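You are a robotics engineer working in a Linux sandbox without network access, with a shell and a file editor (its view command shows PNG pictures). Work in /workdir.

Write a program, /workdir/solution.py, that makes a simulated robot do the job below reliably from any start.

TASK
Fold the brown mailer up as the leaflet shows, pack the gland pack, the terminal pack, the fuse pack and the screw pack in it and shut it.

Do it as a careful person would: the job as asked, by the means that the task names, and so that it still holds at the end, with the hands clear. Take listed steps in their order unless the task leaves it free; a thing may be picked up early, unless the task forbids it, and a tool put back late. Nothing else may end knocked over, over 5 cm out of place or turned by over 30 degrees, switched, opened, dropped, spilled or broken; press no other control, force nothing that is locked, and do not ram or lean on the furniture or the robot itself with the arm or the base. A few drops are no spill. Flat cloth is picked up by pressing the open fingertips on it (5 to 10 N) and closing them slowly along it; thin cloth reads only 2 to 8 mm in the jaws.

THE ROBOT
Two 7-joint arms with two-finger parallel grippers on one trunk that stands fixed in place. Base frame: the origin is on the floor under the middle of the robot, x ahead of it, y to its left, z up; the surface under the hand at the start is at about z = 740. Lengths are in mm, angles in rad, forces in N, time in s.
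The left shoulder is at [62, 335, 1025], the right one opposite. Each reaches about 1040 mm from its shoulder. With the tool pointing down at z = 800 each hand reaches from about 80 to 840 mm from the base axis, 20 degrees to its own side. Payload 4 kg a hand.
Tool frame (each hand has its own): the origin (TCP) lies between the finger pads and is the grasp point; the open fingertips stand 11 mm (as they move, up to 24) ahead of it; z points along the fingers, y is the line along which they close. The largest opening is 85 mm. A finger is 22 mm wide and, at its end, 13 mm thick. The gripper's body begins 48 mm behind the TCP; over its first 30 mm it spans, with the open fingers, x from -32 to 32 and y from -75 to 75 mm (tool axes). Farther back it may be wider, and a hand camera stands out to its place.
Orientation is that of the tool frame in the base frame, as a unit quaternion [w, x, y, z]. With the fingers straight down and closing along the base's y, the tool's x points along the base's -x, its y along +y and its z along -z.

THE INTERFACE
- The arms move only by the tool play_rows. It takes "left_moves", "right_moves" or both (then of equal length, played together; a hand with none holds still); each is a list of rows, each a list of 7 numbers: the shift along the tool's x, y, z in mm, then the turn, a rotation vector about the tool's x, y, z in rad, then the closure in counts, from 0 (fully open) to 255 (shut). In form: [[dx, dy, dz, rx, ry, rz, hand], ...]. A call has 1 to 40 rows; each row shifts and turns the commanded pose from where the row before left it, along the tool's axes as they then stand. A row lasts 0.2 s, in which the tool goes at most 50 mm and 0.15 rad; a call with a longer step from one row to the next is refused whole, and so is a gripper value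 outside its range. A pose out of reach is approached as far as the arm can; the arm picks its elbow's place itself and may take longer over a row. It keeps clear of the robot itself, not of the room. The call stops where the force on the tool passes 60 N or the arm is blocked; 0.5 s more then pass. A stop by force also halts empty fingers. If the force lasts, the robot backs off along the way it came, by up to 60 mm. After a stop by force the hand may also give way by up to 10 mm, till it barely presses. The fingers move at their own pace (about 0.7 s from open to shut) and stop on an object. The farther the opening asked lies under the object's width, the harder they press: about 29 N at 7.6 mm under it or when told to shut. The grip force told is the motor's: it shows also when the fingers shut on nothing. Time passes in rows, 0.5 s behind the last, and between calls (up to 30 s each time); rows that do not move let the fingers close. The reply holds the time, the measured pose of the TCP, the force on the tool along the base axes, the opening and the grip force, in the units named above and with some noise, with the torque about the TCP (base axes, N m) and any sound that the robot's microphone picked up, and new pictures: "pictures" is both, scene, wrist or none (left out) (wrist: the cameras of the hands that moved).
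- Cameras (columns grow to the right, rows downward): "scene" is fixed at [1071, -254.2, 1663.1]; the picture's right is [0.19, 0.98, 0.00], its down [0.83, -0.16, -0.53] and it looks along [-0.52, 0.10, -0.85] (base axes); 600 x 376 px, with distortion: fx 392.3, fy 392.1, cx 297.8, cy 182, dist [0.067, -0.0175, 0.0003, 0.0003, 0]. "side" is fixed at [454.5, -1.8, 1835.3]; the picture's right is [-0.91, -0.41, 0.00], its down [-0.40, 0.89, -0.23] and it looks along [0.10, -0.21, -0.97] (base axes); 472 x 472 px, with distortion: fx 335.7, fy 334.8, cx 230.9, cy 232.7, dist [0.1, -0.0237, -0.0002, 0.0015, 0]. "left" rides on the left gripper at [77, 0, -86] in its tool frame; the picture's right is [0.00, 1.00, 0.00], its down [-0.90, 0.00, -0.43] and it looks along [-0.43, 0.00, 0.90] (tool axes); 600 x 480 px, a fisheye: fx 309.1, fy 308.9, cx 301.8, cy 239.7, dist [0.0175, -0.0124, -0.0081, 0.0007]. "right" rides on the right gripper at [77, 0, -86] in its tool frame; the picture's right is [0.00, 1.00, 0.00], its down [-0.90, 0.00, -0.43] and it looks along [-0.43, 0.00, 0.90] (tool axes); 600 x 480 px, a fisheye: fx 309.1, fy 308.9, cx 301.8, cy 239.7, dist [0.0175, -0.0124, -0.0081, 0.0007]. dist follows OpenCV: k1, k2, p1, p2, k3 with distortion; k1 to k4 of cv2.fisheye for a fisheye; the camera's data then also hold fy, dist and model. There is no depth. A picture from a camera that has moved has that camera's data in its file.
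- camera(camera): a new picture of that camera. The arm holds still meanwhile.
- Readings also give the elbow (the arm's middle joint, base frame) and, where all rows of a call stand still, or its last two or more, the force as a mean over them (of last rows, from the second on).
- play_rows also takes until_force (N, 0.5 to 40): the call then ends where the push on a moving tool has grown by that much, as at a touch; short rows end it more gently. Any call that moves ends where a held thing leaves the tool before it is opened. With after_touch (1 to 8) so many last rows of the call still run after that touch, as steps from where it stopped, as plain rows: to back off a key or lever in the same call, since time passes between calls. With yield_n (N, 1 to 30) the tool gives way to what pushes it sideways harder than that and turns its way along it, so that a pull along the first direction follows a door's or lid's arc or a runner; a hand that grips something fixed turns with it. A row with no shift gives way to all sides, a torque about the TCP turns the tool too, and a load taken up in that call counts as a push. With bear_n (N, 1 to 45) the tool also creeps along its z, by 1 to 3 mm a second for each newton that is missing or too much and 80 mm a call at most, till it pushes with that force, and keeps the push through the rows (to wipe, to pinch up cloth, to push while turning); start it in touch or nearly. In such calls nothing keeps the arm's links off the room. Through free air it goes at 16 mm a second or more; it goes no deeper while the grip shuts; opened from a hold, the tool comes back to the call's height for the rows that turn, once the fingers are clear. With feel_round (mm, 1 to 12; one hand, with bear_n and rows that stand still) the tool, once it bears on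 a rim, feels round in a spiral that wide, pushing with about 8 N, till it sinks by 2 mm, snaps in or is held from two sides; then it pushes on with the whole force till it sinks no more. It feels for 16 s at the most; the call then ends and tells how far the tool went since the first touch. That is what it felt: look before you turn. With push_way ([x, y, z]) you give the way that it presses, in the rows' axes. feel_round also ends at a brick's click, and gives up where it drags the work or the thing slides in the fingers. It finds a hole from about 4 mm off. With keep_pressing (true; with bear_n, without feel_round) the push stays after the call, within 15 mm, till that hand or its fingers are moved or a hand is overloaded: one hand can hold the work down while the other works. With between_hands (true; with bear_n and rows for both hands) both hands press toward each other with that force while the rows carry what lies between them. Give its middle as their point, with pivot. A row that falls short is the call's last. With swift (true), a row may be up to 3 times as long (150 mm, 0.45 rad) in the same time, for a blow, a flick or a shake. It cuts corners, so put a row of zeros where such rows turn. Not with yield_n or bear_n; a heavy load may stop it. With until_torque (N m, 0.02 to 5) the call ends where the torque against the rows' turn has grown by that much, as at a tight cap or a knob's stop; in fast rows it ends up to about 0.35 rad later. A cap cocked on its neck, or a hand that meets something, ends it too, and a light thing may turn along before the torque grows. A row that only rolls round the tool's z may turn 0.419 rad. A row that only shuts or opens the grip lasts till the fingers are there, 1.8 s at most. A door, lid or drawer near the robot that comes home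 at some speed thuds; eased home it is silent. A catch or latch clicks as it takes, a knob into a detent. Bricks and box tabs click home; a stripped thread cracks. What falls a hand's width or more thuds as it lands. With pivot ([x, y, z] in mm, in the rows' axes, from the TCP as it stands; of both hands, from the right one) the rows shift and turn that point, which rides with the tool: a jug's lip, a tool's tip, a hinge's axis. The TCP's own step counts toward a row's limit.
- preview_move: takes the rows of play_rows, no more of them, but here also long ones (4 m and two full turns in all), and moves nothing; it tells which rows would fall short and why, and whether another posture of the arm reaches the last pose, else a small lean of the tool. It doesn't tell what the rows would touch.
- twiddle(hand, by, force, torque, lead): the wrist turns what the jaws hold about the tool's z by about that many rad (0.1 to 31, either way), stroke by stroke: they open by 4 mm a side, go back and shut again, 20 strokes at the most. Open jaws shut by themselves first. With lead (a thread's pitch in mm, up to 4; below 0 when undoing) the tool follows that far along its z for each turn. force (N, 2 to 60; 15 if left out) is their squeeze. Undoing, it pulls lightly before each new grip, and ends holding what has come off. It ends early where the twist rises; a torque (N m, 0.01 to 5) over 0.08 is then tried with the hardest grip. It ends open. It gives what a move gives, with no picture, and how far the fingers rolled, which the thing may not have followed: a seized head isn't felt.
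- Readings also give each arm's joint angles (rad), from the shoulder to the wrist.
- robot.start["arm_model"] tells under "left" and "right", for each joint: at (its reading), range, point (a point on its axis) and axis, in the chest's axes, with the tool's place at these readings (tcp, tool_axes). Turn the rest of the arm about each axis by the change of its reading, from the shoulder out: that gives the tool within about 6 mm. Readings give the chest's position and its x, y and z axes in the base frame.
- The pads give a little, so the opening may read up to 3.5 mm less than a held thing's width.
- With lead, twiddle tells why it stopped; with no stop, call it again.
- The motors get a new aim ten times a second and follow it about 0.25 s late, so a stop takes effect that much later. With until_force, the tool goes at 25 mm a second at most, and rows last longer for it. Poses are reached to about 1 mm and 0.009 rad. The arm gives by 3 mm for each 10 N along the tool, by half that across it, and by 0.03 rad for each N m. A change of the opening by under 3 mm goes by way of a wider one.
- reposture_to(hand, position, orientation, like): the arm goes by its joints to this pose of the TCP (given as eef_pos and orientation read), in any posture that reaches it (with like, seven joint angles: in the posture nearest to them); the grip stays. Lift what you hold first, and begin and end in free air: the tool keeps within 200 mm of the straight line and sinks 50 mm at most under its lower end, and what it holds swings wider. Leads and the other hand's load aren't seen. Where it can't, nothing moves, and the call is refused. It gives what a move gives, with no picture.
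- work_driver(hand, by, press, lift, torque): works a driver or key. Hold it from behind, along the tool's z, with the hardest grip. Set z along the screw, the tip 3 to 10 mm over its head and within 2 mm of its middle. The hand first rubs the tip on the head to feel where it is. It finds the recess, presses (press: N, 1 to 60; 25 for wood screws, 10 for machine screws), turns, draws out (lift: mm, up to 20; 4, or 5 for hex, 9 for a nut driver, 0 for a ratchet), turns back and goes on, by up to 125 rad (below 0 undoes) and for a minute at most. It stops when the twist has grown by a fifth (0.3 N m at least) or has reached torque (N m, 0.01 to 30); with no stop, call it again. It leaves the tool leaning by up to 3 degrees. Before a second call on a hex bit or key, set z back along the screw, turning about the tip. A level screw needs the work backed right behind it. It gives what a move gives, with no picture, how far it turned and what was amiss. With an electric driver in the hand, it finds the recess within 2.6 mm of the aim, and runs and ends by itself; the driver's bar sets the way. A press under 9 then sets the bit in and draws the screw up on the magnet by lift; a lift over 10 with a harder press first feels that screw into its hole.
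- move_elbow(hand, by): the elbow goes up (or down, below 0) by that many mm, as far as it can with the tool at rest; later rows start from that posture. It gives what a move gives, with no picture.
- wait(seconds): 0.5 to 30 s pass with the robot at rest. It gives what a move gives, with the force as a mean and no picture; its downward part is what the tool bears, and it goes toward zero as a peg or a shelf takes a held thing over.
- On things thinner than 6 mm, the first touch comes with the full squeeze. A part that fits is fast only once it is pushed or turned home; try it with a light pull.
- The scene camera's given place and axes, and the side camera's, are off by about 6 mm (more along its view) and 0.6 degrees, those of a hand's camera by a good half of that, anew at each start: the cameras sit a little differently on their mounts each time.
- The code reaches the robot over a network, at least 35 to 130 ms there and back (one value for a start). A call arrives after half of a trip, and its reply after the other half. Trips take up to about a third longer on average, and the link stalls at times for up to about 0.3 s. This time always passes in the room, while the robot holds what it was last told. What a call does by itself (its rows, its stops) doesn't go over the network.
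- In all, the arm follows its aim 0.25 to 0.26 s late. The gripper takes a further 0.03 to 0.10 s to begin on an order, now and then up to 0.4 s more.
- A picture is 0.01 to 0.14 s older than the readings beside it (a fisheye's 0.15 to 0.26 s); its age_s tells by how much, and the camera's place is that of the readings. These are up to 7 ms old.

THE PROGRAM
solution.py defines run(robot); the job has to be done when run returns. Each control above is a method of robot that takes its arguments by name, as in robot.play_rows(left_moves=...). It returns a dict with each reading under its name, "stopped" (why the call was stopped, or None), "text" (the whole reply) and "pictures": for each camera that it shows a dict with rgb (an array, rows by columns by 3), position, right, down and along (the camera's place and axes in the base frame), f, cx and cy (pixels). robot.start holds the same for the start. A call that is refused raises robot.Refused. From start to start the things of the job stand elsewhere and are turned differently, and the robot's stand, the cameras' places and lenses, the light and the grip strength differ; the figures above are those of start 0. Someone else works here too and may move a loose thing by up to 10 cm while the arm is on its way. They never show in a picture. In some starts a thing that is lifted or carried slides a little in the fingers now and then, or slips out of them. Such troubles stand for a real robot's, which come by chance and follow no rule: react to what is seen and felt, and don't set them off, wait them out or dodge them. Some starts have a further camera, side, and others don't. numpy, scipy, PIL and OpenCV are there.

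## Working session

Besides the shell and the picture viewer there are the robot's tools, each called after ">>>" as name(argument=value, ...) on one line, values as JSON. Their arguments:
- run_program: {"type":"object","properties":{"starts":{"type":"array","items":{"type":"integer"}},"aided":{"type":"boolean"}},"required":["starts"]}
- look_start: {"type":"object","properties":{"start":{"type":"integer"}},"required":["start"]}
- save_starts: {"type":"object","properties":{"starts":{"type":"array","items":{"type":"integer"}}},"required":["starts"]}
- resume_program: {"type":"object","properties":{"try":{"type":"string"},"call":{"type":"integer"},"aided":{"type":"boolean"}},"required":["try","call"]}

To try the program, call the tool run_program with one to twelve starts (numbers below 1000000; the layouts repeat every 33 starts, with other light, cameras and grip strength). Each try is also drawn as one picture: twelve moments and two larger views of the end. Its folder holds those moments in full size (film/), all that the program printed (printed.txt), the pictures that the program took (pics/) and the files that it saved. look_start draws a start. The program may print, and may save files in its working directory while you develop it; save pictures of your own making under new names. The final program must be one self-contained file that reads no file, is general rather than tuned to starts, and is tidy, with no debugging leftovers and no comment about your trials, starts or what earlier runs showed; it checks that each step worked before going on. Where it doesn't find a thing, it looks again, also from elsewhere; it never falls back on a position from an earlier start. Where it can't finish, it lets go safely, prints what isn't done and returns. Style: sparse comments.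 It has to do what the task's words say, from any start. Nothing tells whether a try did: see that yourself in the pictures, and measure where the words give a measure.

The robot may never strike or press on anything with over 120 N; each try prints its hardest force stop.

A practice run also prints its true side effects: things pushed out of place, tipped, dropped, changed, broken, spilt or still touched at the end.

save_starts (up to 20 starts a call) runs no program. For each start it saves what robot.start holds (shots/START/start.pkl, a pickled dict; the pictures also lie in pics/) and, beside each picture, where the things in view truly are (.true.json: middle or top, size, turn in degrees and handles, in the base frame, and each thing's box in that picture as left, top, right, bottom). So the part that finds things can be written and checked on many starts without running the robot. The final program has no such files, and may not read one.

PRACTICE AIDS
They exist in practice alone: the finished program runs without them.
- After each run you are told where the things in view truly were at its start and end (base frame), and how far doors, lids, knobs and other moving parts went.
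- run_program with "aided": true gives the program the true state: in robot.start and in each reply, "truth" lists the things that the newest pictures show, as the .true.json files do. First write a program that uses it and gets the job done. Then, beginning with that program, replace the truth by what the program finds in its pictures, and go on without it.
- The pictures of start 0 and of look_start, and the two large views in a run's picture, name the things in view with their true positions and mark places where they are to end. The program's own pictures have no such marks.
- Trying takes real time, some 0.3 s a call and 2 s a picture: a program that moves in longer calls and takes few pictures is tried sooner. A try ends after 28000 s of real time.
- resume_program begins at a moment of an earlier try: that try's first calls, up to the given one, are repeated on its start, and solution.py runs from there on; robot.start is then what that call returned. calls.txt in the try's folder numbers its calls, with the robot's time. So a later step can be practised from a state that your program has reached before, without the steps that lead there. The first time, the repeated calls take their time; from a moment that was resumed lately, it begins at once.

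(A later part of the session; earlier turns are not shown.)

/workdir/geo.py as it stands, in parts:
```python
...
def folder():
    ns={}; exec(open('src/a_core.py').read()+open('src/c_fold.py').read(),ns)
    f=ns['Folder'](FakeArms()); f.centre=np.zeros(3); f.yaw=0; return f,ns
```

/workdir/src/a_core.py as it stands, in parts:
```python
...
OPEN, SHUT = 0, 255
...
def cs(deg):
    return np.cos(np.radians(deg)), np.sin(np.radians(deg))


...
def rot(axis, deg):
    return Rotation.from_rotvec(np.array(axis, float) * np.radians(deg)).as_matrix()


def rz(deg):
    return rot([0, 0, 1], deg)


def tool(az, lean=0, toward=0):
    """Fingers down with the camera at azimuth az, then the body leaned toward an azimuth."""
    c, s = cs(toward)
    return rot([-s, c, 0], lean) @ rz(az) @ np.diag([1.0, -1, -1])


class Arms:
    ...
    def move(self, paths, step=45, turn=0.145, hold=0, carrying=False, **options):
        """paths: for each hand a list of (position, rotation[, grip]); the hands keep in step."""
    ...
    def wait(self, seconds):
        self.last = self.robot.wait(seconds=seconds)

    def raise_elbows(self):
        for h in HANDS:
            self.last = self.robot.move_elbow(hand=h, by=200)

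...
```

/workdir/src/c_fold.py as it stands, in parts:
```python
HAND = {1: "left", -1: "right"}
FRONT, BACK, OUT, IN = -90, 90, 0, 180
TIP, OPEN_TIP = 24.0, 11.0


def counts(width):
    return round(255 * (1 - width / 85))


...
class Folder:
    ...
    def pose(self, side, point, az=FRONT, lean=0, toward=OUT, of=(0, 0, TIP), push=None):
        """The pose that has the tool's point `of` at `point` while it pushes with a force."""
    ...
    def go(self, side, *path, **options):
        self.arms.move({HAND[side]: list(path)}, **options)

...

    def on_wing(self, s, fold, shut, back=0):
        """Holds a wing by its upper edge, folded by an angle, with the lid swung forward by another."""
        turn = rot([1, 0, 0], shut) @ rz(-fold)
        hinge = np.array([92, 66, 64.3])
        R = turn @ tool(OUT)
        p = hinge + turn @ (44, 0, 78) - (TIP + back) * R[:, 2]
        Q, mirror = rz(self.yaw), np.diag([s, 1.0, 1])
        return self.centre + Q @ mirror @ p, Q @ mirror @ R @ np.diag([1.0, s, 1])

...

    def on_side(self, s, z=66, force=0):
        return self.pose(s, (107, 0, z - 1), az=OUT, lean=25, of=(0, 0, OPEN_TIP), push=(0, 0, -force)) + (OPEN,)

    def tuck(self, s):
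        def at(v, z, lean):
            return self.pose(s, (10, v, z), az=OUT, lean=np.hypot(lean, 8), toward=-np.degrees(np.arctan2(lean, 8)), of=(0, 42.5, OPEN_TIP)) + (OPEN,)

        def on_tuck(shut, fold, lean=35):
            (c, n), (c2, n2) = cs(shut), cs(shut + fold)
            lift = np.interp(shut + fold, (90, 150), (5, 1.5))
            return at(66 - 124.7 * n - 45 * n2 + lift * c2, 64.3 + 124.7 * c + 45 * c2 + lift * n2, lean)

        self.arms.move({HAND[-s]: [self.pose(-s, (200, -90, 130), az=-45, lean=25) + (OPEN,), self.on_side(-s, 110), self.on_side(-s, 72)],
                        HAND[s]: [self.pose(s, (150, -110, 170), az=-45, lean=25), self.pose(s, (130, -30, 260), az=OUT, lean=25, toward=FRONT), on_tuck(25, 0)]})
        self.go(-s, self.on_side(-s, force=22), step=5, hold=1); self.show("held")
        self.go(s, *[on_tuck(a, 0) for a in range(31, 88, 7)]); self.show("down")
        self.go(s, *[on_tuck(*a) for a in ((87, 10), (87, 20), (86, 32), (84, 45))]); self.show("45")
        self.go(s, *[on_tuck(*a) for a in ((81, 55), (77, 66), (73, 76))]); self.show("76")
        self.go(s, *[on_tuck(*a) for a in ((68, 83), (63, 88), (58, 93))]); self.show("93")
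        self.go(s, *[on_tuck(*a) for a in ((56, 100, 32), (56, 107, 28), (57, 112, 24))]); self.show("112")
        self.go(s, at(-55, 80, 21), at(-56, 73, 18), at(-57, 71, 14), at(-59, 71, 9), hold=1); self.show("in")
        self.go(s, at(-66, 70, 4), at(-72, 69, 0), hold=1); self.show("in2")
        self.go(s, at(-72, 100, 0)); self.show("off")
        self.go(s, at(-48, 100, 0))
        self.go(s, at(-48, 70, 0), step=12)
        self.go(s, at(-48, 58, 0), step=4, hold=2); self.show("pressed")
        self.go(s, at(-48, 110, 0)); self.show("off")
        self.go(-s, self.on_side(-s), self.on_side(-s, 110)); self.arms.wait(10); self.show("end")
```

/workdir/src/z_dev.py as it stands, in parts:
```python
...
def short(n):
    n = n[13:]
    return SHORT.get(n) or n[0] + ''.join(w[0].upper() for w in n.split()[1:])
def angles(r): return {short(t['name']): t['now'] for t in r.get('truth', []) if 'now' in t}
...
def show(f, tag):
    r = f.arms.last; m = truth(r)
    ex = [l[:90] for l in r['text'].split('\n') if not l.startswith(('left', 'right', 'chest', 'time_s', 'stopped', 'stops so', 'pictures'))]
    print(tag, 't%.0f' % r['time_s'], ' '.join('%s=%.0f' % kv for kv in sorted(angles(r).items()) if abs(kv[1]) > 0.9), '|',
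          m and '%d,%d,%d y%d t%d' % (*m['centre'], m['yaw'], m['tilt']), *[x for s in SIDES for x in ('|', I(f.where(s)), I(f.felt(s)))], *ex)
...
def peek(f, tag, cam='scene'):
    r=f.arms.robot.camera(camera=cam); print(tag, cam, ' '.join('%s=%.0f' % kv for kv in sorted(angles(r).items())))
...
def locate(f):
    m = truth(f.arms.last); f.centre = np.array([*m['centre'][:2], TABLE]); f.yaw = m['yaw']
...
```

```bash
cd /workdir; cat src/d_pack.py src/z_dev.py src/y_model.txt | head -400; cat e1.py; cat mk.py
```

```text
PACKS = {"gland pack": ((70, 44, 22), 1, (41, 25)), "screw pack": ((50, 34, 18), -1, (45, 21)),
         "terminal pack": ((68, 40, 20), -1, (41, -24)), "fuse pack": ((56, 36, 18), 1, (44, -24))}
BITE = 11


def holding(name, x, y, az, lift=0):
    """The pose that holds a pack by its ends, with its underside that high over the table."""
    ((length, _, height), _, (_, v)), R = PACKS[name], tool(az)
    return np.array([x, y, TABLE + height - BITE + lift]) + R @ (max(v - 14, 0), 0, -tip(length)), R


def pick(arms, hand, name, x, y, yaw):
    az, length = wrap(yaw + 90, 180), PACKS[name][0][0]
    arms.go(hand, holding(name, x, y, az, 90) + (counts(min(85, length + 24)),), turn=0.149)
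    arms.go(hand, holding(name, x, y, az), step=30)
    arms.go(hand, holding(name, x, y, az) + (SHUT,), hold=3)
    arms.go(hand, holding(name, x, y, az, 90), carrying=True)


def put(arms, hand, name, x, y, az, lift=0):
    arms.go(hand, holding(name, x, y, az, 90), carrying=True)
    arms.go(hand, holding(name, x, y, az, lift + 12), carrying=True)
    arms.go(hand, holding(name, x, y, az, lift), step=6, hold=1, carrying=True)
    arms.go(hand, holding(name, x, y, az, lift) + (counts(PACKS[name][0][0] + 5),), hold=3)
    arms.go(hand, holding(name, x, y, az, 90))


def stow(folder, name):
    """Sets the held pack in the mailer, tipped so that the hand clears the side wall."""
    (length, _, height), side, (u, v) = PACKS[name]
    arms, hand, Q = folder.arms, HAND[side], rz(folder.yaw)
    tilt = np.degrees((18.5 + BITE - height) / (length + 32))
    foot = folder.centre + Q @ (side * (u - length / 2), v, 0)
    turn = rot(-side * Q[:, 1], tilt)

    def at(lift):
        p, R = holding(name, *(folder.centre + Q @ (side * u, v, 0))[:2], folder.yaw + FRONT)
        return foot + turn @ (p - foot) + (0, 0, lift), turn @ R

    p, R = at(90)
    arms.go(hand, (p + Q @ (side * 40, -25 - v, 0), R), at(70), at(14), carrying=True)
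    arms.go(hand, at(3), step=6, hold=1, carrying=True); folder.show("set")
    arms.go(hand, at(3) + (counts(length + 5),), hold=3)
    arms.go(hand, at(70), (p + Q @ (side * 60, -40 - v, 0), R), (p + Q @ (side * 190, -50 - v, 10), R))


import time
SIDES=(1,-1)
np.set_printoptions(suppress=True, precision=1, linewidth=220)
SHORT = {'front wall': 'F', 'back wall': 'B', 'lid': 'L', 'tuck flap': 'T'}
def short(n):
    n = n[13:]
    return SHORT.get(n) or n[0] + ''.join(w[0].upper() for w in n.split()[1:])
def angles(r): return {short(t['name']): t['now'] for t in r.get('truth', []) if 'now' in t}
def truth(r, name='brown mailer'):
    for t in r.get('truth', []):
        if t['name'] == name: return t
I=lambda a: '('+' '.join('%.0f'%x if abs(x)>=10 and 0 else '%.1f'%x for x in a)+')'
def show(f, tag):
    r = f.arms.last; m = truth(r)
    ex = [l[:90] for l in r['text'].split('\n') if not l.startswith(('left', 'right', 'chest', 'time_s', 'stopped', 'stops so', 'pictures'))]
    print(tag, 't%.0f' % r['time_s'], ' '.join('%s=%.0f' % kv for kv in sorted(angles(r).items()) if abs(kv[1]) > 0.9), '|',
          m and '%d,%d,%d y%d t%d' % (*m['centre'], m['yaw'], m['tilt']), *[x for s in SIDES for x in ('|', I(f.where(s)), I(f.felt(s)))], *ex)
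Folder.show = show
def peek(f, tag, cam='scene'):
    r=f.arms.robot.camera(camera=cam); print(tag, cam, ' '.join('%s=%.0f' % kv for kv in sorted(angles(r).items())))
Folder.peek = peek
def locate(f):
    m = truth(f.arms.last); f.centre = np.array([*m['centre'][:2], TABLE]); f.yaw = m['yaw']
def mark(f, name):
    a = f.arms
    print('@', name, a.last['time_s'], dict(aim={h: (a.aim[h][0].round(3).tolist(), Rotation.from_matrix(a.aim[h][1]).as_rotvec().round(6).tolist()) for h in HANDS}, grip=a.grip, centre=f.centre.tolist(), yaw=f.yaw), file=open('marks.txt', 'a'))
def run(robot):
    arms = Arms(robot); f = Folder(arms); arms.model = arms.model or MODEL
    names = [n for n, _ in STAGES]; first = 0
    if RESUME:
        first = names.index(RESUME['stage']); arms.grip = RESUME['grip']; f.centre = np.array(RESUME['centre']); f.yaw = RESUME['yaw']
        if 'aim' in RESUME: arms.aim = {h: (np.array(p), Rotation.from_rotvec(r).as_matrix()) for h, (p, r) in RESUME['aim'].items()}
    try:
        for n, fn in STAGES[first:]:
            mark(f, n); print('--', n)
            if n == STOP: break
            fn(f)
        else: mark(f, 'end')
    except Trouble as e:
        print('TROUBLE', e); f.show('at'); print(arms.last['left_joint angles'], arms.last['right_joint angles'])
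MODEL={'left': {'at': [0.30124, 0.38711, -0.37856, 1.34163, 0.14137, 1.43902, 2.46894], 'range': [[-3.05433, 3.05433], [-2.19911, 2.19911], [-3.05433, 3.05433], [0.03491, 2.53073], [-3.05433, 3.05433], [-2.04204, 2.04204], [-3.05433, 3.05433]], 'point': [[60.0, 330.0, -128.4], [61.6, 335.1, 0.0], [139.3, 317.6, 194.8], [211.3, 289.1, 390.5], [369.1, 155.3, 364.0], [451.1, 89.7, 350.1], [451.0, 89.6, 182.7]], 'axis': [[0.0, 0.0, -1.0], [0.2968, 0.955, 0.0], [0.3605, -0.112, 0.926], [0.6025, 0.7858, -0.1395], [0.7753, -0.6178, -0.1313], [0.6232, 0.7821, 0.0001], [0.0001, 0.0, -1.0]], 'slides': [False, False, False, False, False, False, False], 'tcp': [451.0, 89.6, 40.6], 'tool_axes': [[-1.0, 0.0001, -0.0001], [0.0001, 1.0, 0.0], [0.0001, 0.0, -1.0]]}, 'right': {'at': [0.51278, 0.58643, 0.90914, 1.4029, -0.46147, 1.37323, -2.73842], 'range': [[-3.05433, 3.05433], [-2.19911, 2.19911], [-3.05433, 3.05433], [0.03491, 2.53073], [-3.05433, 3.05433], [-2.04204, 2.04204], [-3.05433, 3.05433]], 'point': [[60.0, -330.0, -128.4], [62.6, -334.7, 0.0], [167.2, -283.1, 175.2], [270.4, -220.5, 347.7], [460.1, -295.3, 304.0], [555.7, -335.9, 283.2], [555.8, -335.8, 115.8]], 'axis': [[0.0, 0.0, 1.0], [-0.4906, 0.8714, 0.0], [-0.4822, -0.2715, -0.8329], [0.2712, 0.8578, -0.4366], [-0.9019, 0.385, 0.1961], [0.3926, 0.9197, 0.0], [-0.0001, 0.0001, 1.0]], 'slides': [False, False, False, False, False, False, False], 'tcp': [555.8, -335.8, -26.3], 'tool_axes': [[-1.0, 0.0002, -0.0001], [0.0002, 1.0, -0.0001], [0.0001, -0.0001, -1.0]]}}
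SIDES=(1,-1)
def wings(f):
    locate(f); f.both(lambda s:[f.pose(s,(190,0,230),az=OUT,lean=12)]); f.arms.raise_elbows(); self=f
    self.both(lambda s: [self.on_wing(s, 0, 0, 70) + (counts(45),)])
    self.both(lambda s: [self.on_wing(s, 0, 0)], step=25)
    self.both(lambda s: [self.on_wing(s, 0, 0) + (SHUT,)], hold=4)
    self.centre[0] = 472
    self.both(lambda s: [self.on_wing(s, 0, 0)], step=12)
    self.both(lambda s: [self.on_wing(s, a, 0) for a in range(7, 96, 8)], hold=1)
def swing(f):
    self=f
    self.both(lambda s: [self.on_wing(s, 95, a) for a in np.linspace(0, 41, 9)[1:]], hold=2); self.show("swung"); f.peek('',"left"); f.peek('')
    for a in (90,86,82):
        self.both(lambda s: [self.on_wing(s, a, 41)], hold=2); self.show("a%d"%a)
    f.peek('','left')
STAGES=[('wings',wings),('swing',swing)]
import sys,glob,ast
a=sys.argv[1:]; stop=None
if a and a[-1].startswith('stop='): stop=a.pop()[5:]
res=None
if a:
    d=glob.glob('runs/%03d_*'%int(a[0]))[0]; stage=a[1]; want=a[2] if len(a)>2 else stage
    mf=glob.glob(d+'/**/marks.txt',recursive=True)[0]
    l=[x for x in open(mf) if x.startswith('@ '+want+' ')][-1].split(' ',3)
    res=ast.literal_eval(l[3].replace('np.float64','')); res['stage']=stage
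    calls=[x.split() for x in open(d+'/calls.txt')]
    print('try',d[5:],'call',[c[0] for c in calls if abs(float(c[1])-float(l[2]))<0.06])
src=''.join(open(f).read() for f in sorted(glob.glob('src/*.py')))+open('src/y_model.txt').read()+open('e1.py').read()+f'\nRESUME={res!r}\nSTOP={stop!r}\n'
compile(src,'solution.py','exec'); open('solution.py','w').write(src)
```

```bash
cd /workdir; python3 - <<'E'
s=open('src/c_fold.py').read()
a=s.index('    def on_wing'); b=s.index('    def on_side')
new='''    def on_wing(self, s, fold, shut, back=0, shift=(0, 0, 0), upright=0):
        """Holds a wing by its upper edge, folded by an angle, with the lid swung forward by another."""
        turn = rot([1, 0, 0], shut) @ rz(-fold)
        R = rot([1, 0, 0], -upright) @ turn @ tool(OUT)
        p = np.array([92, 66, 64.3]) + turn @ (44, 0, 78) + shift - (TIP + back) * R[:, 2]
        Q, mirror = rz(self.yaw), np.diag([s, 1.0, 1])
        return self.centre + Q @ mirror @ p, Q @ mirror @ R @ np.diag([1.0, s, 1])

    def both(self, path, **options):
        self.arms.move({HAND[s]: path(s) for s in (1, -1)}, **options)

    def wings(self, last=47):
        self.both(lambda s: [self.on_wing(s, 0, 0, 70) + (counts(45),)])
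        self.both(lambda s: [self.on_wing(s, 0, 0)], step=25)
        self.both(lambda s: [self.on_wing(s, 0, 0) + (SHUT,)], hold=4); self.show("grip")
        self.centre[0] = 440
        self.both(lambda s: [self.on_wing(s, 0, 0)], step=12); self.show("drawn")
        self.both(lambda s: [self.on_wing(s, a, 0) for a in range(7, 96, 8)], hold=1); self.show("folded")
        self.both(lambda s: [self.on_wing(s, 95, a) for a in np.linspace(0, last, 9)[1:]] + [self.on_wing(s, 86, last)]); self.show("swung")
        self.arms.wait(10); self.show("dwell")

    def free_wings(self, last=47):
        self.both(lambda s: [self.on_wing(s, 86, last) + (counts(14),)], hold=3); self.show("let go")
        self.both(lambda s: [self.on_wing(s, 86, last, shift=(0, -40, 6), upright=11)], step=15); self.show("out")
        self.both(lambda s: [self.on_wing(s, 86, last, shift=(90, -40, 20), upright=20)]); self.show("aside")

'''
open('src/c_fold.py','w').write(s[:a]+new+s[b:])
E
cat > e1.py <<'E'
SIDES=(1,-1)
def wings(f):
    locate(f); f.both(lambda s:[f.pose(s,(190,0,230),az=OUT,lean=12)]); f.arms.raise_elbows(); f.wings()
def free(f):
    f.free_wings(); f.peek('')
def tuck(f):
    locate(f); f.tuck(1)
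STAGES=[('wings',wings),('free',free),('tuck',tuck)]
E
python3 mk.py 49 wings
```

```text
try 049_start13 call ['186', '187']
```

>>> resume_program(try="049_start13", call=186, aided=true)

```text
start 13: the program ran to its end; ended at 461 s after 30 calls; force stops 0; side effects: kit box flap is still touched; picture: runs/053_start13/film.png
truly, at the start (base frame, mm): brown mailer middle [675.0, 100.0, 741.0], turned 97.0 degrees; gland pack middle [732.0, 377.0, 751.0], turned -51.0 degrees; brown mailer inside top [671.0, 100.0, 743.0], turned 97.0 degrees; terminal pack middle [564.0, -339.0, 750.0], turned 5.0 degrees; fuse pack middle [528.0, 341.0, 749.0], turned -80.0 degrees; screw pack middle [600.0, -181.0, 749.0], turned -57.0 degrees; brown mailer right inner wall middle [650.0, 303.0, 741.0], turned to 0.0 degrees (shut 90.0, open 0.0); brown mailer right back ear middle [566.0, 216.0, 741.0], turned to 0.0 degrees (shut 90.0, open 0.0); brown mailer left lid wing middle [501.0, -38.0, 741.0], turned to 0.0 degrees (shut 90.0, open 0.0); brown mailer right wall top middle [654.0, 269.0, 741.0], turned to 0.0 degrees (shut 90.0, open 0.0); brown mailer right lid wing middle [471.0, 191.0, 741.0], turned to 0.0 degrees (shut 90.0, open 0.0); brown mailer left back ear middle [598.0, -39.0, 741.0], turned to 0.0 degrees (shut 90.0, open 0.0); brown mailer right outer wall middle [658.0, 234.0, 741.0], turned to 0.0 degrees (shut 90.0, open 0.0); brown mailer left inner wall middle [701.0, -102.0, 741.0], turned to 0.0 degrees (shut 90.0, open 0.0); brown mailer left wall top middle [697.0, -68.0, 741.0], turned to 0.0 degrees (shut 90.0, open 0.0); brown mailer left outer wall middle [692.0, -34.0, 741.0], turned to 0.0 degrees (shut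 90.0, open 0.0)
truly, at the end (base frame, mm): brown mailer middle [424.0, 5.0, 741.0], turned 83.0 degrees; gland pack middle [408.0, 52.0, 754.0], turned -95.0 degrees; brown mailer inside top [420.0, 5.0, 743.0], turned 83.0 degrees; terminal pack middle [448.0, -31.0, 753.0], turned 84.0 degrees; fuse pack middle [461.0, 52.0, 752.0], turned -97.0 degrees; screw pack middle [404.0, -31.0, 752.0], turned -96.0 degrees; brown mailer left wall top middle [412.0, -95.0, 804.0], turned to 93.2 degrees (shut 90.0, open 0.0); brown mailer left lid wing middle [355.0, -94.0, 869.0], turned to 50.0 degrees (shut 90.0, open 0.0); brown mailer left outer wall middle [411.0, -98.0, 773.0], turned to 89.5 degrees (shut 90.0, open 0.0); brown mailer lid middle [351.0, 14.0, 867.0], turned to 0.0 degrees (shut 90.0, open 0.0); brown mailer left inner wall middle [412.0, -91.0, 773.0], turned to 86.2 degrees (shut 90.0, open 0.0); brown mailer front wall middle [489.0, -3.0, 773.0], turned to 87.8 degrees (shut 90.0, open 0.0); brown mailer tuck flap middle [372.0, 11.0, 939.0], turned to 72.6 degrees (shut 90.0, open 0.0); brown mailer right wall top middle [437.0, 104.0, 804.0], turned to 93.2 degrees (shut 90.0, open 0.0); brown mailer back wall middle [358.0, 13.0, 773.0], turned to 85.3 degrees (shut 90.0, open 0.0); brown mailer right lid wing middle [382.0, 118.0, 869.0], turned to 50.3 degrees (shut 90.0, open 0.0)
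truly, parts that move: brown mailer right inner wall turns from 90 (shut) to 0 (open) degrees: 0 at the start, 0 to 90.9 on the way, 86.2 at the end; brown mailer right back ear turns from 90 (shut) to 0 (open) degrees: 0 at the start, 0 to 89.6 on the way, 89.6 at the end; brown mailer left lid wing turns from 90 (shut) to 0 (open) degrees: 0 at the start, 0 to 94 on the way, 50 at the end; brown mailer right wall top turns from 90 (shut) to 0 (open) degrees: 0 at the start, 0 to 93.7 on the way, 93.2 at the end; brown mailer right lid wing turns from 90 (shut) to 0 (open) degrees: 0 at the start, -0.3 to 95.1 on the way, 50.3 at the end; brown mailer left back ear turns from 90 (shut) to 0 (open) degrees: 0 at the start, 0 to 0 on the way, 0 at the end; brown mailer right outer wall turns from 90 (shut) to 0 (open) degrees: 0 at the start, 0 to 89.6 on the way, 89.5 at the end; brown mailer left inner wall turns from 90 (shut) to 0 (open) degrees: 0 at the start, 0 to 86.3 on the way, 86.2 at the end
 rFE=90 rIW=91 rLW=79 rOW=90 rWT=88 | 436,-14,741 y89 t0 | (94.2 -20.3 84.8) (-0.1 0.2 -0.1) | (93.1 -20.8 86.8) (-0.0 -0.1 0.0)
out t424 lFE=90 lIW=86 lLW=79 lOW=90 lWT=93 rFE=90 rIW=91 rLW=79 rOW=90 rWT=88 | 436,-14,741 y89 t0 | (97.7 -62.3 91.6) (0.4 0.2 -0.6) | (99.3 -60.5 89.4) (-0.3 -0.1 -0.2)
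aside t426 lFE=90 lIW=86 lLW=79 lOW=90 lWT=93 rFE=90 rIW=91 rLW=79 rOW=90 rWT=88 | 436,-14,741 y89 t0 | (185.9 -61.8 106.8) (-0.8 -0.1 -0.7) | (183.5 -61.0 105.4) (-0.5 -0.1 0.1)
 scene lFE=90 lIW=86 lLW=79 lOW=90 lWT=93 rFE=90 rIW=91 rLW=79 rOW=90 rWT=88
-- tuck
held t433 B=91 F=88 L=20 lFE=90 lIW=86 lLW=64 lOW=90 lWT=93 rLW=67 | 437,-11,741 y89 t0 | (11.1 43.2 234.4) (-0.1 0.1 -0.8) | (101.5 0.7 49.4) (2.8 2.1 13.4)
down t436 F=88 L=20 T=74 lFE=90 lIW=86 lLW=63 lOW=90 lWT=95 rFE=90 rWT=94 | 437,-11,741 y89 t0 | (9.4 -62.1 92.5) (0.8 -1.0 0.5) | (101.7 0.7 49.4) (3.3 0.7 13.9)
45 t437 F=88 L=19 T=104 lFE=90 lIW=86 lLW=63 lOW=90 lWT=95 rFE=90 rWT=94 | 437,-11,741 y89 t0 | (9.8 -50.9 65.7) (-1.6 -1.6 1.3) | (101.6 0.8 49.4) (3.0 1.8 13.5)
76 t438 F=88 L=12 T=106 lFE=90 lIW=86 lLW=60 lOW=90 lWT=95 rFE=90 rWT=94 | 437,-10,741 y89 t0 | (9.7 -34.5 76.4) (0.4 -1.8 0.9) | (101.5 0.8 49.3) (2.4 1.5 13.5)
93 t439 F=88 L=8 T=85 lFE=90 lIW=86 lLW=60 lOW=90 lWT=95 rLW=51 rWT=93 | 437,-10,741 y89 t0 | (10.3 -19.5 106.3) (-1.1 -1.1 2.2) | (101.4 0.8 49.3) (2.2 0.8 13.2)
112 t440 B=85 F=88 L=-5 T=114 lFE=90 lIW=86 lLW=60 lOW=90 lWT=94 rWT=93 | 437,-10,741 y89 t0 | (9.7 -3.6 94.6) (0.0 -2.2 1.7) | (101.3 0.9 49.3) (1.7 1.2 13.9)
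in t442 B=85 F=88 L=-1 lFE=90 lIW=86 lLW=58 lOW=90 lWT=94 rIW=86 rWT=93 | 437,-10,741 y89 t0 | (8.2 -13.2 64.9) (-2.0 -1.4 2.1) | (101.3 0.9 49.3) (2.9 2.0 14.2)
in2 t444 B=85 F=88 lFE=90 lIW=86 lLW=57 lOW=90 lWT=94 rFE=90 rIW=86 rWT=93 | 437,-10,741 y89 t0 | (7.8 -28.5 55.4) (0.9 -0.8 0.8) | (101.3 0.9 49.3) (3.0 1.0 12.9)
off t445 F=88 L=2 T=84 lFE=90 lIW=86 lLW=56 lOW=90 lWT=94 rIW=86 rWT=93 | 437,-10,741 y89 t0 | (6.9 -29.0 85.6) (-0.2 -0.2 0.2) | (101.3 0.8 49.3) (2.0 0.5 13.4)
pressed t449 B=85 F=88 L=-3 lFE=90 lIW=86 lLW=59 lOW=90 lWT=94 rIW=86 rWT=93 | 437,-10,741 y89 t0 | (9.3 -6.0 47.1) (-1.1 -1.9 2.8) | (101.3 0.9 49.2) (2.3 1.8 14.1)
off t450 B=85 F=88 L=-4 T=72 lFE=90 lIW=86 lLW=59 lOW=90 lWT=94 rWT=93 | 437,-10,741 y89 t0 | (8.8 -5.3 97.6) (0.4 0.0 -0.3) | (101.3 0.9 49.2) (2.1 1.8 14.4)
end t461 B=85 F=88 T=73 lFE=90 lIW=86 lLW=50 lOW=90 lWT=93 rWT=93 | 424,5,741 y83 t0 | (8.9 -5.3 97.6) (-0.0 -0.2 -0.0) | (99.8 -2.3 96.2) (0.1 0.0 0.1)
```

```bash
cd /workdir; head -12 runs/053_start13/printed.txt | cut -c1-250; ls runs/053_start13 runs/053_start13/film runs/053_start13/pics
```

```text
-- wings
grip t403 L=1 lOW=90 lWT=93 rBE=90 rIW=91 rOW=90 rWT=89 | 504,-16,742 y89 t0 | (136.7 65.7 141.9) (-0.1 0.5 -0.0) | (136.1 67.0 142.9) (0.1 -0.1 -0.1)
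drawn t404 L=1 lOW=90 lWT=93 rBE=90 rIW=91 rOW=90 rWT=89 | 439,-16,742 y89 t0 | (136.3 66.3 142.7) (-4.1 0.2 0.6) | (136.7 66.3 143.2) (-3.8 0.9 1.1)
folded t408 L=1 lIW=86 lLW=94 lWT=93 rBE=90 rIW=91 rLW=95 rOW=90 rWT=89 | 439,-13,742 y90 t0 | (88.7 22.3 143.1) (-3.6 0.4 -1.7) | (87.9 21.7 142.9) (-2.6 -0.2 1.8)
swung t410 lFE=90 lIW=86 lLW=88 lOW=90 lWT=93 rFE=90 rIW=91 rLW=88 rOW=90 rWT=88 | 436,-14,742 y89 t0 | (94.0 -20.3 85.7) (-6.5 -0.0 0.5) | (93.4 -20.8 86.7) (-6.5 -0.4 2.1)
dwell t421 lFE=90 lIW=86 lLW=88 lOW=90 lWT=93 rFE=90 rIW=91 rLW=88 rOW=90 rWT=88 | 436,-14,742 y89 t0 | (94.1 -20.3 85.6) (-6.8 0.2 0.0) | (93.4 -20.9 86.9) (-7.0 0.1 2.0)
-- free
let go t423 lFE=90 lIW=86 lLW=79 lOW=90 lWT=93 rFE=90 rIW=91 rLW=79 rOW=90 rWT=88 | 436,-14,741 y89 t0 | (94.2 -20.3 84.8) (-0.1 0.2 -0.1) | (93.1 -20.8 86.8) (-0.0 -0.1 0.0)
out t424 lFE=90 lIW=86 lLW=79 lOW=90 lWT=93 rFE=90 rIW=91 rLW=79 rOW=90 rWT=88 | 436,-14,741 y89 t0 | (97.7 -62.3 91.6) (0.4 0.2 -0.6) | (99.3 -60.5 89.4) (-0.3 -0.1 -0.2)
aside t426 lFE=90 lIW=86 lLW=79 lOW=90 lWT=93 rFE=90 rIW=91 rLW=79 rOW=90 rWT=88 | 436,-14,741 y89 t0 | (185.9 -61.8 106.8) (-0.8 -0.1 -0.7) | (183.5 -61.0 105.4) (-0.5 -0.1 0.1)
 scene lFE=90 lIW=86 lLW=79 lOW=90 lWT=93 rFE=90 rIW=91 rLW=79 rOW=90 rWT=88
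-- tuck
runs/053_start13:
calls.txt
film
film.png
marks.txt
pics
printed.txt
solution.py

runs/053_start13/film:
00_392s.png
01_392s.png
02_421s.png
03_421s.png
04_421s.png
05_426s.png
06_426s.png
07_450s.png
08_450s.png
09_450s.png
10_461s.png
11_461s.png

runs/053_start13/pics:
250_scene.json
250_scene.png
```

View /workdir/runs/053_start13/film.png

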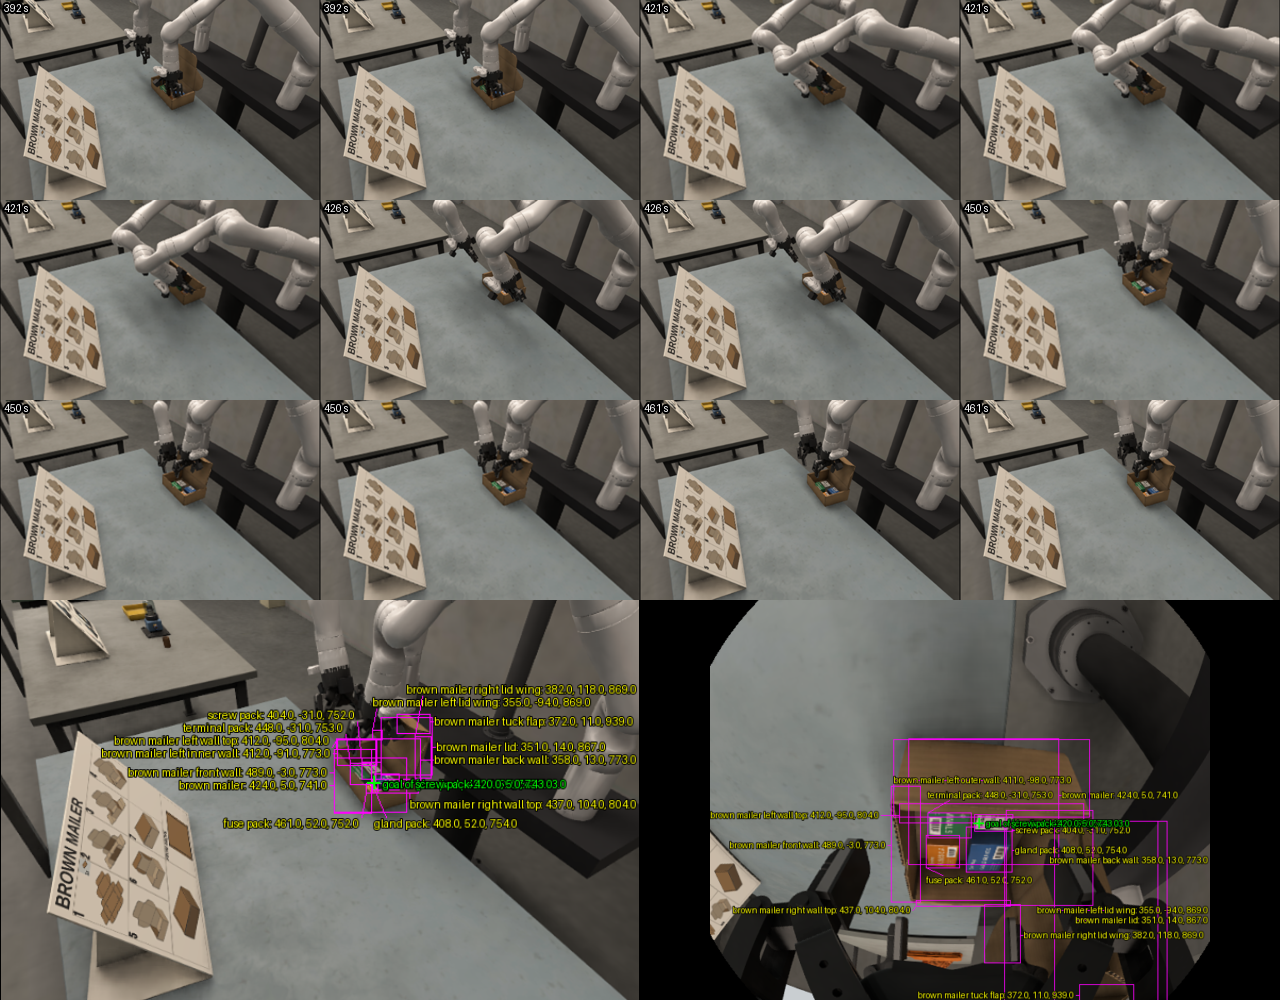

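```bash
cd /workdir; python3 - <<'E'
s=open('src/c_fold.py').read()
a=s.index('    def wings'); b=s.index('    def tuck')
new='''    def wings(self):
        self.both(lambda s: [self.on_wing(s, 0, 0, 70) + (counts(45),)])
        self.both(lambda s: [self.on_wing(s, 0, 0)], step=25)
        self.both(lambda s: [self.on_wing(s, 0, 0) + (SHUT,)], hold=4); self.show("grip")
        self.centre[0] = 470
        self.both(lambda s: [self.on_wing(s, 0, 0)], step=12); self.show("drawn")
        self.both(lambda s: [self.on_wing(s, a, 0) for a in range(7, 96, 8)], hold=1); self.show("folded")
        self.both(lambda s: [self.on_wing(s, 95, a) for a in np.linspace(0, SWING, 9)[1:]] + [self.on_wing(s, 88, SWING)]); self.show("swung")

    def free_wing(self, s):
        self.go(s, self.on_wing(s, 88, SWING) + (counts(14),), hold=3); self.show("let go")
        self.go(s, self.on_wing(s, 88, SWING, shift=(0, -40, 6), upright=11), step=15)
        self.go(s, self.on_wing(s, 88, SWING, shift=(100, -40, 25), upright=25)); self.show("aside")

    def on_lid(self, s, shut, off=0):
        c, n = cs(shut)
        return self.pose(s, (55, 66 - 105 * n + (1.5 + off) * c, 64.3 + 105 * c + (1.5 + off) * n), lean=12, of=(11, 0, TIP)) + (SHUT,)

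    def on_side(self, s, z=66, force=0):
        return self.pose(s, (99.5, 0, z), az=OUT, lean=25, of=(-11, 0, OPEN_TIP), push=(0, 0, -force)) + (OPEN,)

    def lower_lid(self, s):
        self.free_wing(s)
        self.go(s, self.pose(s, (190, 30, 185), lean=12) + (SHUT,), self.on_lid(s, SWING, 40), self.on_lid(s, SWING, 8))
        self.go(s, self.on_lid(s, SWING, -2), step=5, hold=1); self.show("on lid")
        self.free_wing(-s)
        self.go(-s, self.pose(-s, (190, 0, 110), az=OUT, lean=25) + (OPEN,), self.on_side(-s, 85), self.on_side(-s, 70))
        self.go(-s, self.on_side(-s, force=25), step=5, hold=1); self.show("held")
        self.go(s, *[self.on_lid(s, a) for a in range(SWING + 6, 90, 6)], hold=1); self.show("down")
        self.go(s, *[self.on_lid(s, a) for a in range(82, 30, -8)], self.on_lid(s, 34, 30)); self.show("up")

'''
s=s[:a]+new+s[b:]
s=s.replace("TIP, OPEN_TIP = 24.0, 11.0\n","TIP, OPEN_TIP = 24.0, 11.0\nSWING = 40\n")
a=s.index('        self.arms.move({HAND[-s]: [self.pose(-s, (200, -90, 130)'); b=s.index('        self.go(s, *[on_tuck(a, 0)')
s=s[:a]+'''        self.go(s, self.pose(s, (40, 10, 240), az=OUT, lean=12) + (OPEN,), on_tuck(30, 0))\n'''+s[b:]
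open('src/c_fold.py','w').write(s)
s=open('src/z_dev.py').read()
s=s.replace("def angles(r): return {short(t['name']): t['now'] for t in r.get('truth', []) if 'now' in t}","def angles(r): return {short(t['name']): t['now'] for t in r.get('truth', []) if 'now' in t and not (HIDE and short(t['name'])[1:] in HIDE)}\nHIDE=()")
open('src/z_dev.py','w').write(s)
E
cat > e1.py <<'E'
SIDES=(1,-1)
HIDE=('FE','BE','IW','OW','WT')
def wings(f):
    locate(f); f.both(lambda s:[f.pose(s,(190,0,230),az=OUT,lean=12)]); f.arms.raise_elbows(); f.wings()
def lower(f):
    f.lower_lid(1); f.peek('','left')
def tuck(f):
    f.tuck(1)
STAGES=[('wings',wings),('lower',lower),('tuck',tuck)]
E
python3 mk.py 49 wings
```

```text
try 049_start13 call ['186', '187']
```

>>> resume_program(try="049_start13", call=186, aided=true)

```text
start 13: the program ran to its end; ended at 467 s after 37 calls; force stops 0; side effects: none; picture: runs/054_start13/film.png
truly, at the start (base frame, mm): brown mailer middle [675.0, 100.0, 741.0], turned 97.0 degrees; gland pack middle [732.0, 377.0, 751.0], turned -51.0 degrees; brown mailer inside top [671.0, 100.0, 743.0], turned 97.0 degrees; terminal pack middle [564.0, -339.0, 750.0], turned 5.0 degrees; fuse pack middle [528.0, 341.0, 749.0], turned -80.0 degrees; screw pack middle [600.0, -181.0, 749.0], turned -57.0 degrees; brown mailer right inner wall middle [650.0, 303.0, 741.0], turned to 0.0 degrees (shut 90.0, open 0.0); brown mailer right back ear middle [566.0, 216.0, 741.0], turned to 0.0 degrees (shut 90.0, open 0.0); brown mailer left lid wing middle [501.0, -38.0, 741.0], turned to 0.0 degrees (shut 90.0, open 0.0); brown mailer right wall top middle [654.0, 269.0, 741.0], turned to 0.0 degrees (shut 90.0, open 0.0);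 brown mailer right lid wing middle [471.0, 191.0, 741.0], turned to 0.0 degrees (shut 90.0, open 0.0); brown mailer left back ear middle [598.0, -39.0, 741.0], turned to 0.0 degrees (shut 90.0, open 0.0); brown mailer right outer wall middle [658.0, 234.0, 741.0], turned to 0.0 degrees (shut 90.0, open 0.0); brown mailer left inner wall middle [701.0, -102.0, 741.0], turned to 0.0 degrees (shut 90.0, open 0.0); brown mailer left wall top middle [697.0, -68.0, 741.0], turned to 0.0 degrees (shut 90.0, open 0.0); brown mailer left outer wall middle [692.0, -34.0, 741.0], turned to 0.0 degrees (shut 90.0, open 0.0)
truly, at the end (base frame, mm): brown mailer middle [468.0, -18.0, 741.0], turned 89.0 degrees; gland pack middle [448.0, 27.0, 754.0], turned -89.0 degrees; brown mailer inside top [464.0, -17.0, 743.0], turned 89.0 degrees; terminal pack middle [498.0, -50.0, 753.0], turned 89.0 degrees; fuse pack middle [502.0, 34.0, 752.0], turned -90.0 degrees; screw pack middle [452.0, -55.0, 752.0], turned -90.0 degrees; brown mailer lid middle [465.0, -17.0, 824.0], turned to 71.0 degrees (shut 90.0, open 0.0); brown mailer left wall top middle [466.0, -118.0, 804.0], turned to 92.7 degrees (shut 90.0, open 0.0); brown mailer left lid wing middle [471.0, -110.0, 802.0], turned to 88.4 degrees (shut 90.0, open 0.0); brown mailer tuck flap middle [552.0, -19.0, 848.0], turned to 6.2 degrees (shut 90.0, open 0.0); brown mailer left outer wall middle [466.0, -121.0, 773.0], turned to 89.6 degrees (shut 90.0, open 0.0); brown mailer left inner wall middle [466.0, -114.0, 773.0], turned to 86.9 degrees (shut 90.0, open 0.0); brown mailer right lid wing middle [475.0, 75.0, 802.0], turned to 88.6 degrees (shut 90.0, open 0.0); brown mailer right wall top middle [470.0, 83.0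, 805.0], turned to 88.3 degrees (shut 90.0, open 0.0); brown mailer front wall middle [533.0, -19.0, 773.0], turned to 88.7 degrees (shut 90.0, open 0.0); brown mailer back wall middle [405.0, -16.0, 773.0], turned to 91.2 degrees (shut 90.0, open 0.0)
truly, parts that move: brown mailer right inner wall turns from 90 (shut) to 0 (open) degrees: 0 at the start, 0 to 90.9 on the way, 90.9 at the end; brown mailer right back ear turns from 90 (shut) to 0 (open) degrees: 0 at the start, 0 to 89.6 on the way, 89.6 at the end; brown mailer left lid wing turns from 90 (shut) to 0 (open) degrees: 0 at the start, 0 to 93.7 on the way, 88.4 at the end; brown mailer right wall top turns from 90 (shut) to 0 (open) degrees: 0 at the start, 0 to 88.7 on the way, 88.3 at the end; brown mailer right lid wing turns from 90 (shut) to 0 (open) degrees: 0 at the start, -0.1 to 95.2 on the way, 88.6 at the end; brown mailer left back ear turns from 90 (shut) to 0 (open) degrees: 0 at the start, 0 to 0 on the way, 0 at the end; brown mailer right outer wall turns from 90 (shut) to 0 (open) degrees: 0 at the start, 0 to 89.6 on the way, 89.5 at the end; brown mailer left inner wall turns from 90 (shut) to 0 (open) degrees: 0 at the start, 0 to 86.9 on the way, 86.9 at the end
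6.0) (-4.1 0.3 -0.1) | (93.8 -17.8 96.8) (-5.8 0.0 3.1)
-- lower
let go t412 lLW=87 rLW=87 | 466,-17,742 y90 t0 | (93.4 -17.2 96.0) (-0.1 0.1 -0.1) | (96.4 -18.0 97.1) (-1.4 0.7 2.9)
aside t415 F=88 L=39 lLW=87 rLW=87 | 466,-17,742 y90 t0 | (192.4 -60.7 118.9) (0.4 0.9 0.0) | (96.2 -18.1 97.0) (-1.4 -0.3 3.9)
on lid t419 F=88 L=39 lLW=88 rLW=87 | 467,-18,741 y89 t0 | (55.0 8.6 146.4) (0.1 2.8 2.9) | (96.7 -18.5 96.3) (0.8 -1.7 1.9)
let go t421 F=88 L=39 lLW=87 rLW=87 | 468,-18,741 y89 t0 | (55.4 8.4 145.4) (-0.4 0.9 2.4) | (96.8 -18.5 96.4) (0.0 -0.5 0.1)
aside t424 L=40 lLW=87 rLW=87 | 468,-18,741 y89 t0 | (55.5 8.5 145.3) (0.5 1.2 0.8) | (192.4 -59.5 120.5) (0.2 -0.5 -0.3)
held t430 F=88 L=39 lLW=87 rLW=87 | 468,-18,741 y89 t0 | (55.4 8.6 145.4) (-0.8 0.1 1.1) | (103.9 1.5 51.1) (2.6 4.4 29.3)
down t432 L=86 lLW=89 rLW=89 | 468,-18,741 y89 t0 | (55.7 -28.8 71.2) (-1.4 -0.6 1.9) | (103.6 1.4 51.1) (3.2 3.9 29.2)
up t435 B=91 F=88 L=63 lLW=89 rLW=88 | 468,-18,741 y89 t0 | (55.8 42.6 169.3) (-0.1 -0.2 0.3) | (103.3 1.2 51.1) (2.1 4.3 30.0)
 left B=91 F=88 L=63 lLW=89 rLW=88
-- tuck
down t442 F=88 L=86 T=4 lLW=89 rLW=89 | 468,-18,741 y89 t0 | (10.7 -59.9 91.2) (-0.9 -0.5 0.6) | (103.2 1.1 51.0) (1.9 3.4 28.0)
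45 t443 F=89 L=87 T=25 lLW=89 rLW=89 | 468,-18,741 y89 t0 | (10.2 -56.4 68.1) (0.5 -4.4 3.5) | (103.2 1.1 51.0) (1.4 2.6 29.8)
76 t444 F=89 L=88 T=18 lLW=89 rLW=89 | 468,-18,741 y89 t0 | (9.6 -38.4 79.2) (-0.1 -3.0 4.0) | (102.9 1.1 51.0) (1.1 2.6 28.7)
93 t446 F=89 L=82 T=9 lLW=89 rLW=89 | 468,-18,741 y89 t0 | (9.2 -20.1 106.4) (-0.3 -0.3 -0.2) | (103.0 1.1 51.0) (1.8 2.9 29.2)
112 t447 F=89 L=80 T=9 lLW=89 rLW=89 | 468,-18,741 y89 t0 | (8.8 -5.9 94.1) (-0.8 -2.0 -0.8) | (103.0 1.0 51.0) (1.4 1.7 29.4)
in t448 F=89 L=88 T=9 lLW=89 rLW=89 | 468,-18,741 y89 t0 | (9.5 -15.5 64.7) (0.3 0.2 0.3) | (103.0 1.0 51.0) (0.0 2.5 28.5)
in2 t450 F=89 L=87 T=9 lLW=89 rLW=89 | 468,-18,741 y89 t0 | (7.9 -28.9 55.8) (0.8 -1.1 1.8) | (103.0 1.0 51.0) (1.0 2.0 28.5)
off t451 F=89 L=87 T=9 lLW=89 rLW=89 | 468,-18,741 y89 t0 | (8.0 -27.8 85.2) (-0.1 -0.2 0.5) | (103.0 1.0 51.0) (1.1 2.1 29.1)
pressed t455 B=91 F=89 L=88 T=6 lLW=89 rLW=89 | 468,-18,741 y89 t0 | (7.8 -6.5 54.4) (2.5 2.4 16.4) | (103.0 1.1 51.0) (1.4 2.4 28.9)
off t456 F=89 L=87 T=6 lLW=89 rLW=89 | 468,-18,741 y89 t0 | (7.9 -6.5 96.5) (-0.2 0.5 -0.1) | (103.0 1.0 51.0) (1.7 2.8 28.8)
end t467 F=89 L=71 T=6 lLW=88 rLW=89 | 468,-18,741 y89 t0 | (7.6 -6.4 96.5) (0.0 0.1 -0.0) | (103.4 1.1 91.8) (-0.0 -0.0 -0.0)
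```

```bash
cd /workdir; python3 - <<'E'
s=open('src/c_fold.py').read()
a=s.index('    def tuck')
new='''    def tuck(self, s):
        def at(v, z, push=None, lean=12):
            return self.pose(s, (28, v, z), lean=lean, toward=FRONT, of=(-11, 0, TIP), push=push)

        def on_tuck(shut, fold, force=0, r=45):
            (c, n), (c2, n2) = cs(shut), cs(shut + fold)
            off = np.interp(shut + fold, (45, 102), (11, 1.5))
            push = force * np.array([0, *np.interp(fold, (0, 60, 90), (0, 0.9, 1)) * np.ones(1), np.interp(fold, (0, 60, 90), (-1, -0.4, 0.1))])
            return at(66 - 124.7 * n - r * n2 + off * c2, 64.3 + 124.7 * c + r * c2 + off * n2, push)

        self.go(s, at(0, 225), on_tuck(40, 0))
        self.go(s, *[on_tuck(a, 0) for a in range(45, 88, 7)]); self.show("down")
        self.go(s, *[on_tuck(*a) for a in ((87, 10, 3), (87, 20, 4), (87, 30, 5), (86.5, 40, 5), (85.5, 48, 6), (84.5, 56, 6))], step=8); self.show("56")
        self.go(s, *[on_tuck(*a) for a in ((83, 63, 7), (82, 69, 8), (79, 77, 8))], step=6); self.show("77")
        self.go(s, *[on_tuck(*a) for a in ((75, 84, 8), (70, 91, 8))], step=6); self.show("91")
        self.go(s, *[on_tuck(*a) for a in ((65, 96, 7), (60, 100, 6), (54, 104, 5))], step=6); self.show("104")
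        self.go(s, *[on_tuck(*a) for a in ((53, 112, 5), (54, 117, 5))], step=6); self.show("117")
        self.go(s, at(-53, 76, (0, 4, 0)), at(-56, 66, (0, 4, -4)), step=5, hold=1); self.show("in")
        self.go(s, at(-62, 68), at(-75, 70), step=5); self.show("off")
        self.go(s, at(-80, 150), at(-30, 150, lean=0)); self.show("over")

    def press_lid(self, s):
        def at(v, z, force=0):
            return self.pose(s, (28, v, z), push=(0, 0, -force))
        self.go(s, at(-32, 125), at(-42, 90), at(-45, 72), step=12); self.show("near")
        self.go(s, at(-45, 66, 20), step=4, hold=2); self.show("pressed")
        self.go(s, at(-45, 110)); self.show("off")
        self.go(-s, self.on_side(-s), self.on_side(-s, 110)); self.arms.wait(10); self.show("end")
'''
s=s[:a]+new
open('src/c_fold.py','w').write(s)
E
cat > e1.py <<'E'
SIDES=(1,-1)
HIDE=('FE','BE','IW','OW','WT')
def tuck(f):
    f.tuck(1); f.peek('','left')
STAGES=[('tuck',tuck),('press',lambda f:f.press_lid(1))]
E
python3 mk.py 54 tuck
```

```text
try 054_start13 call ['207']
```

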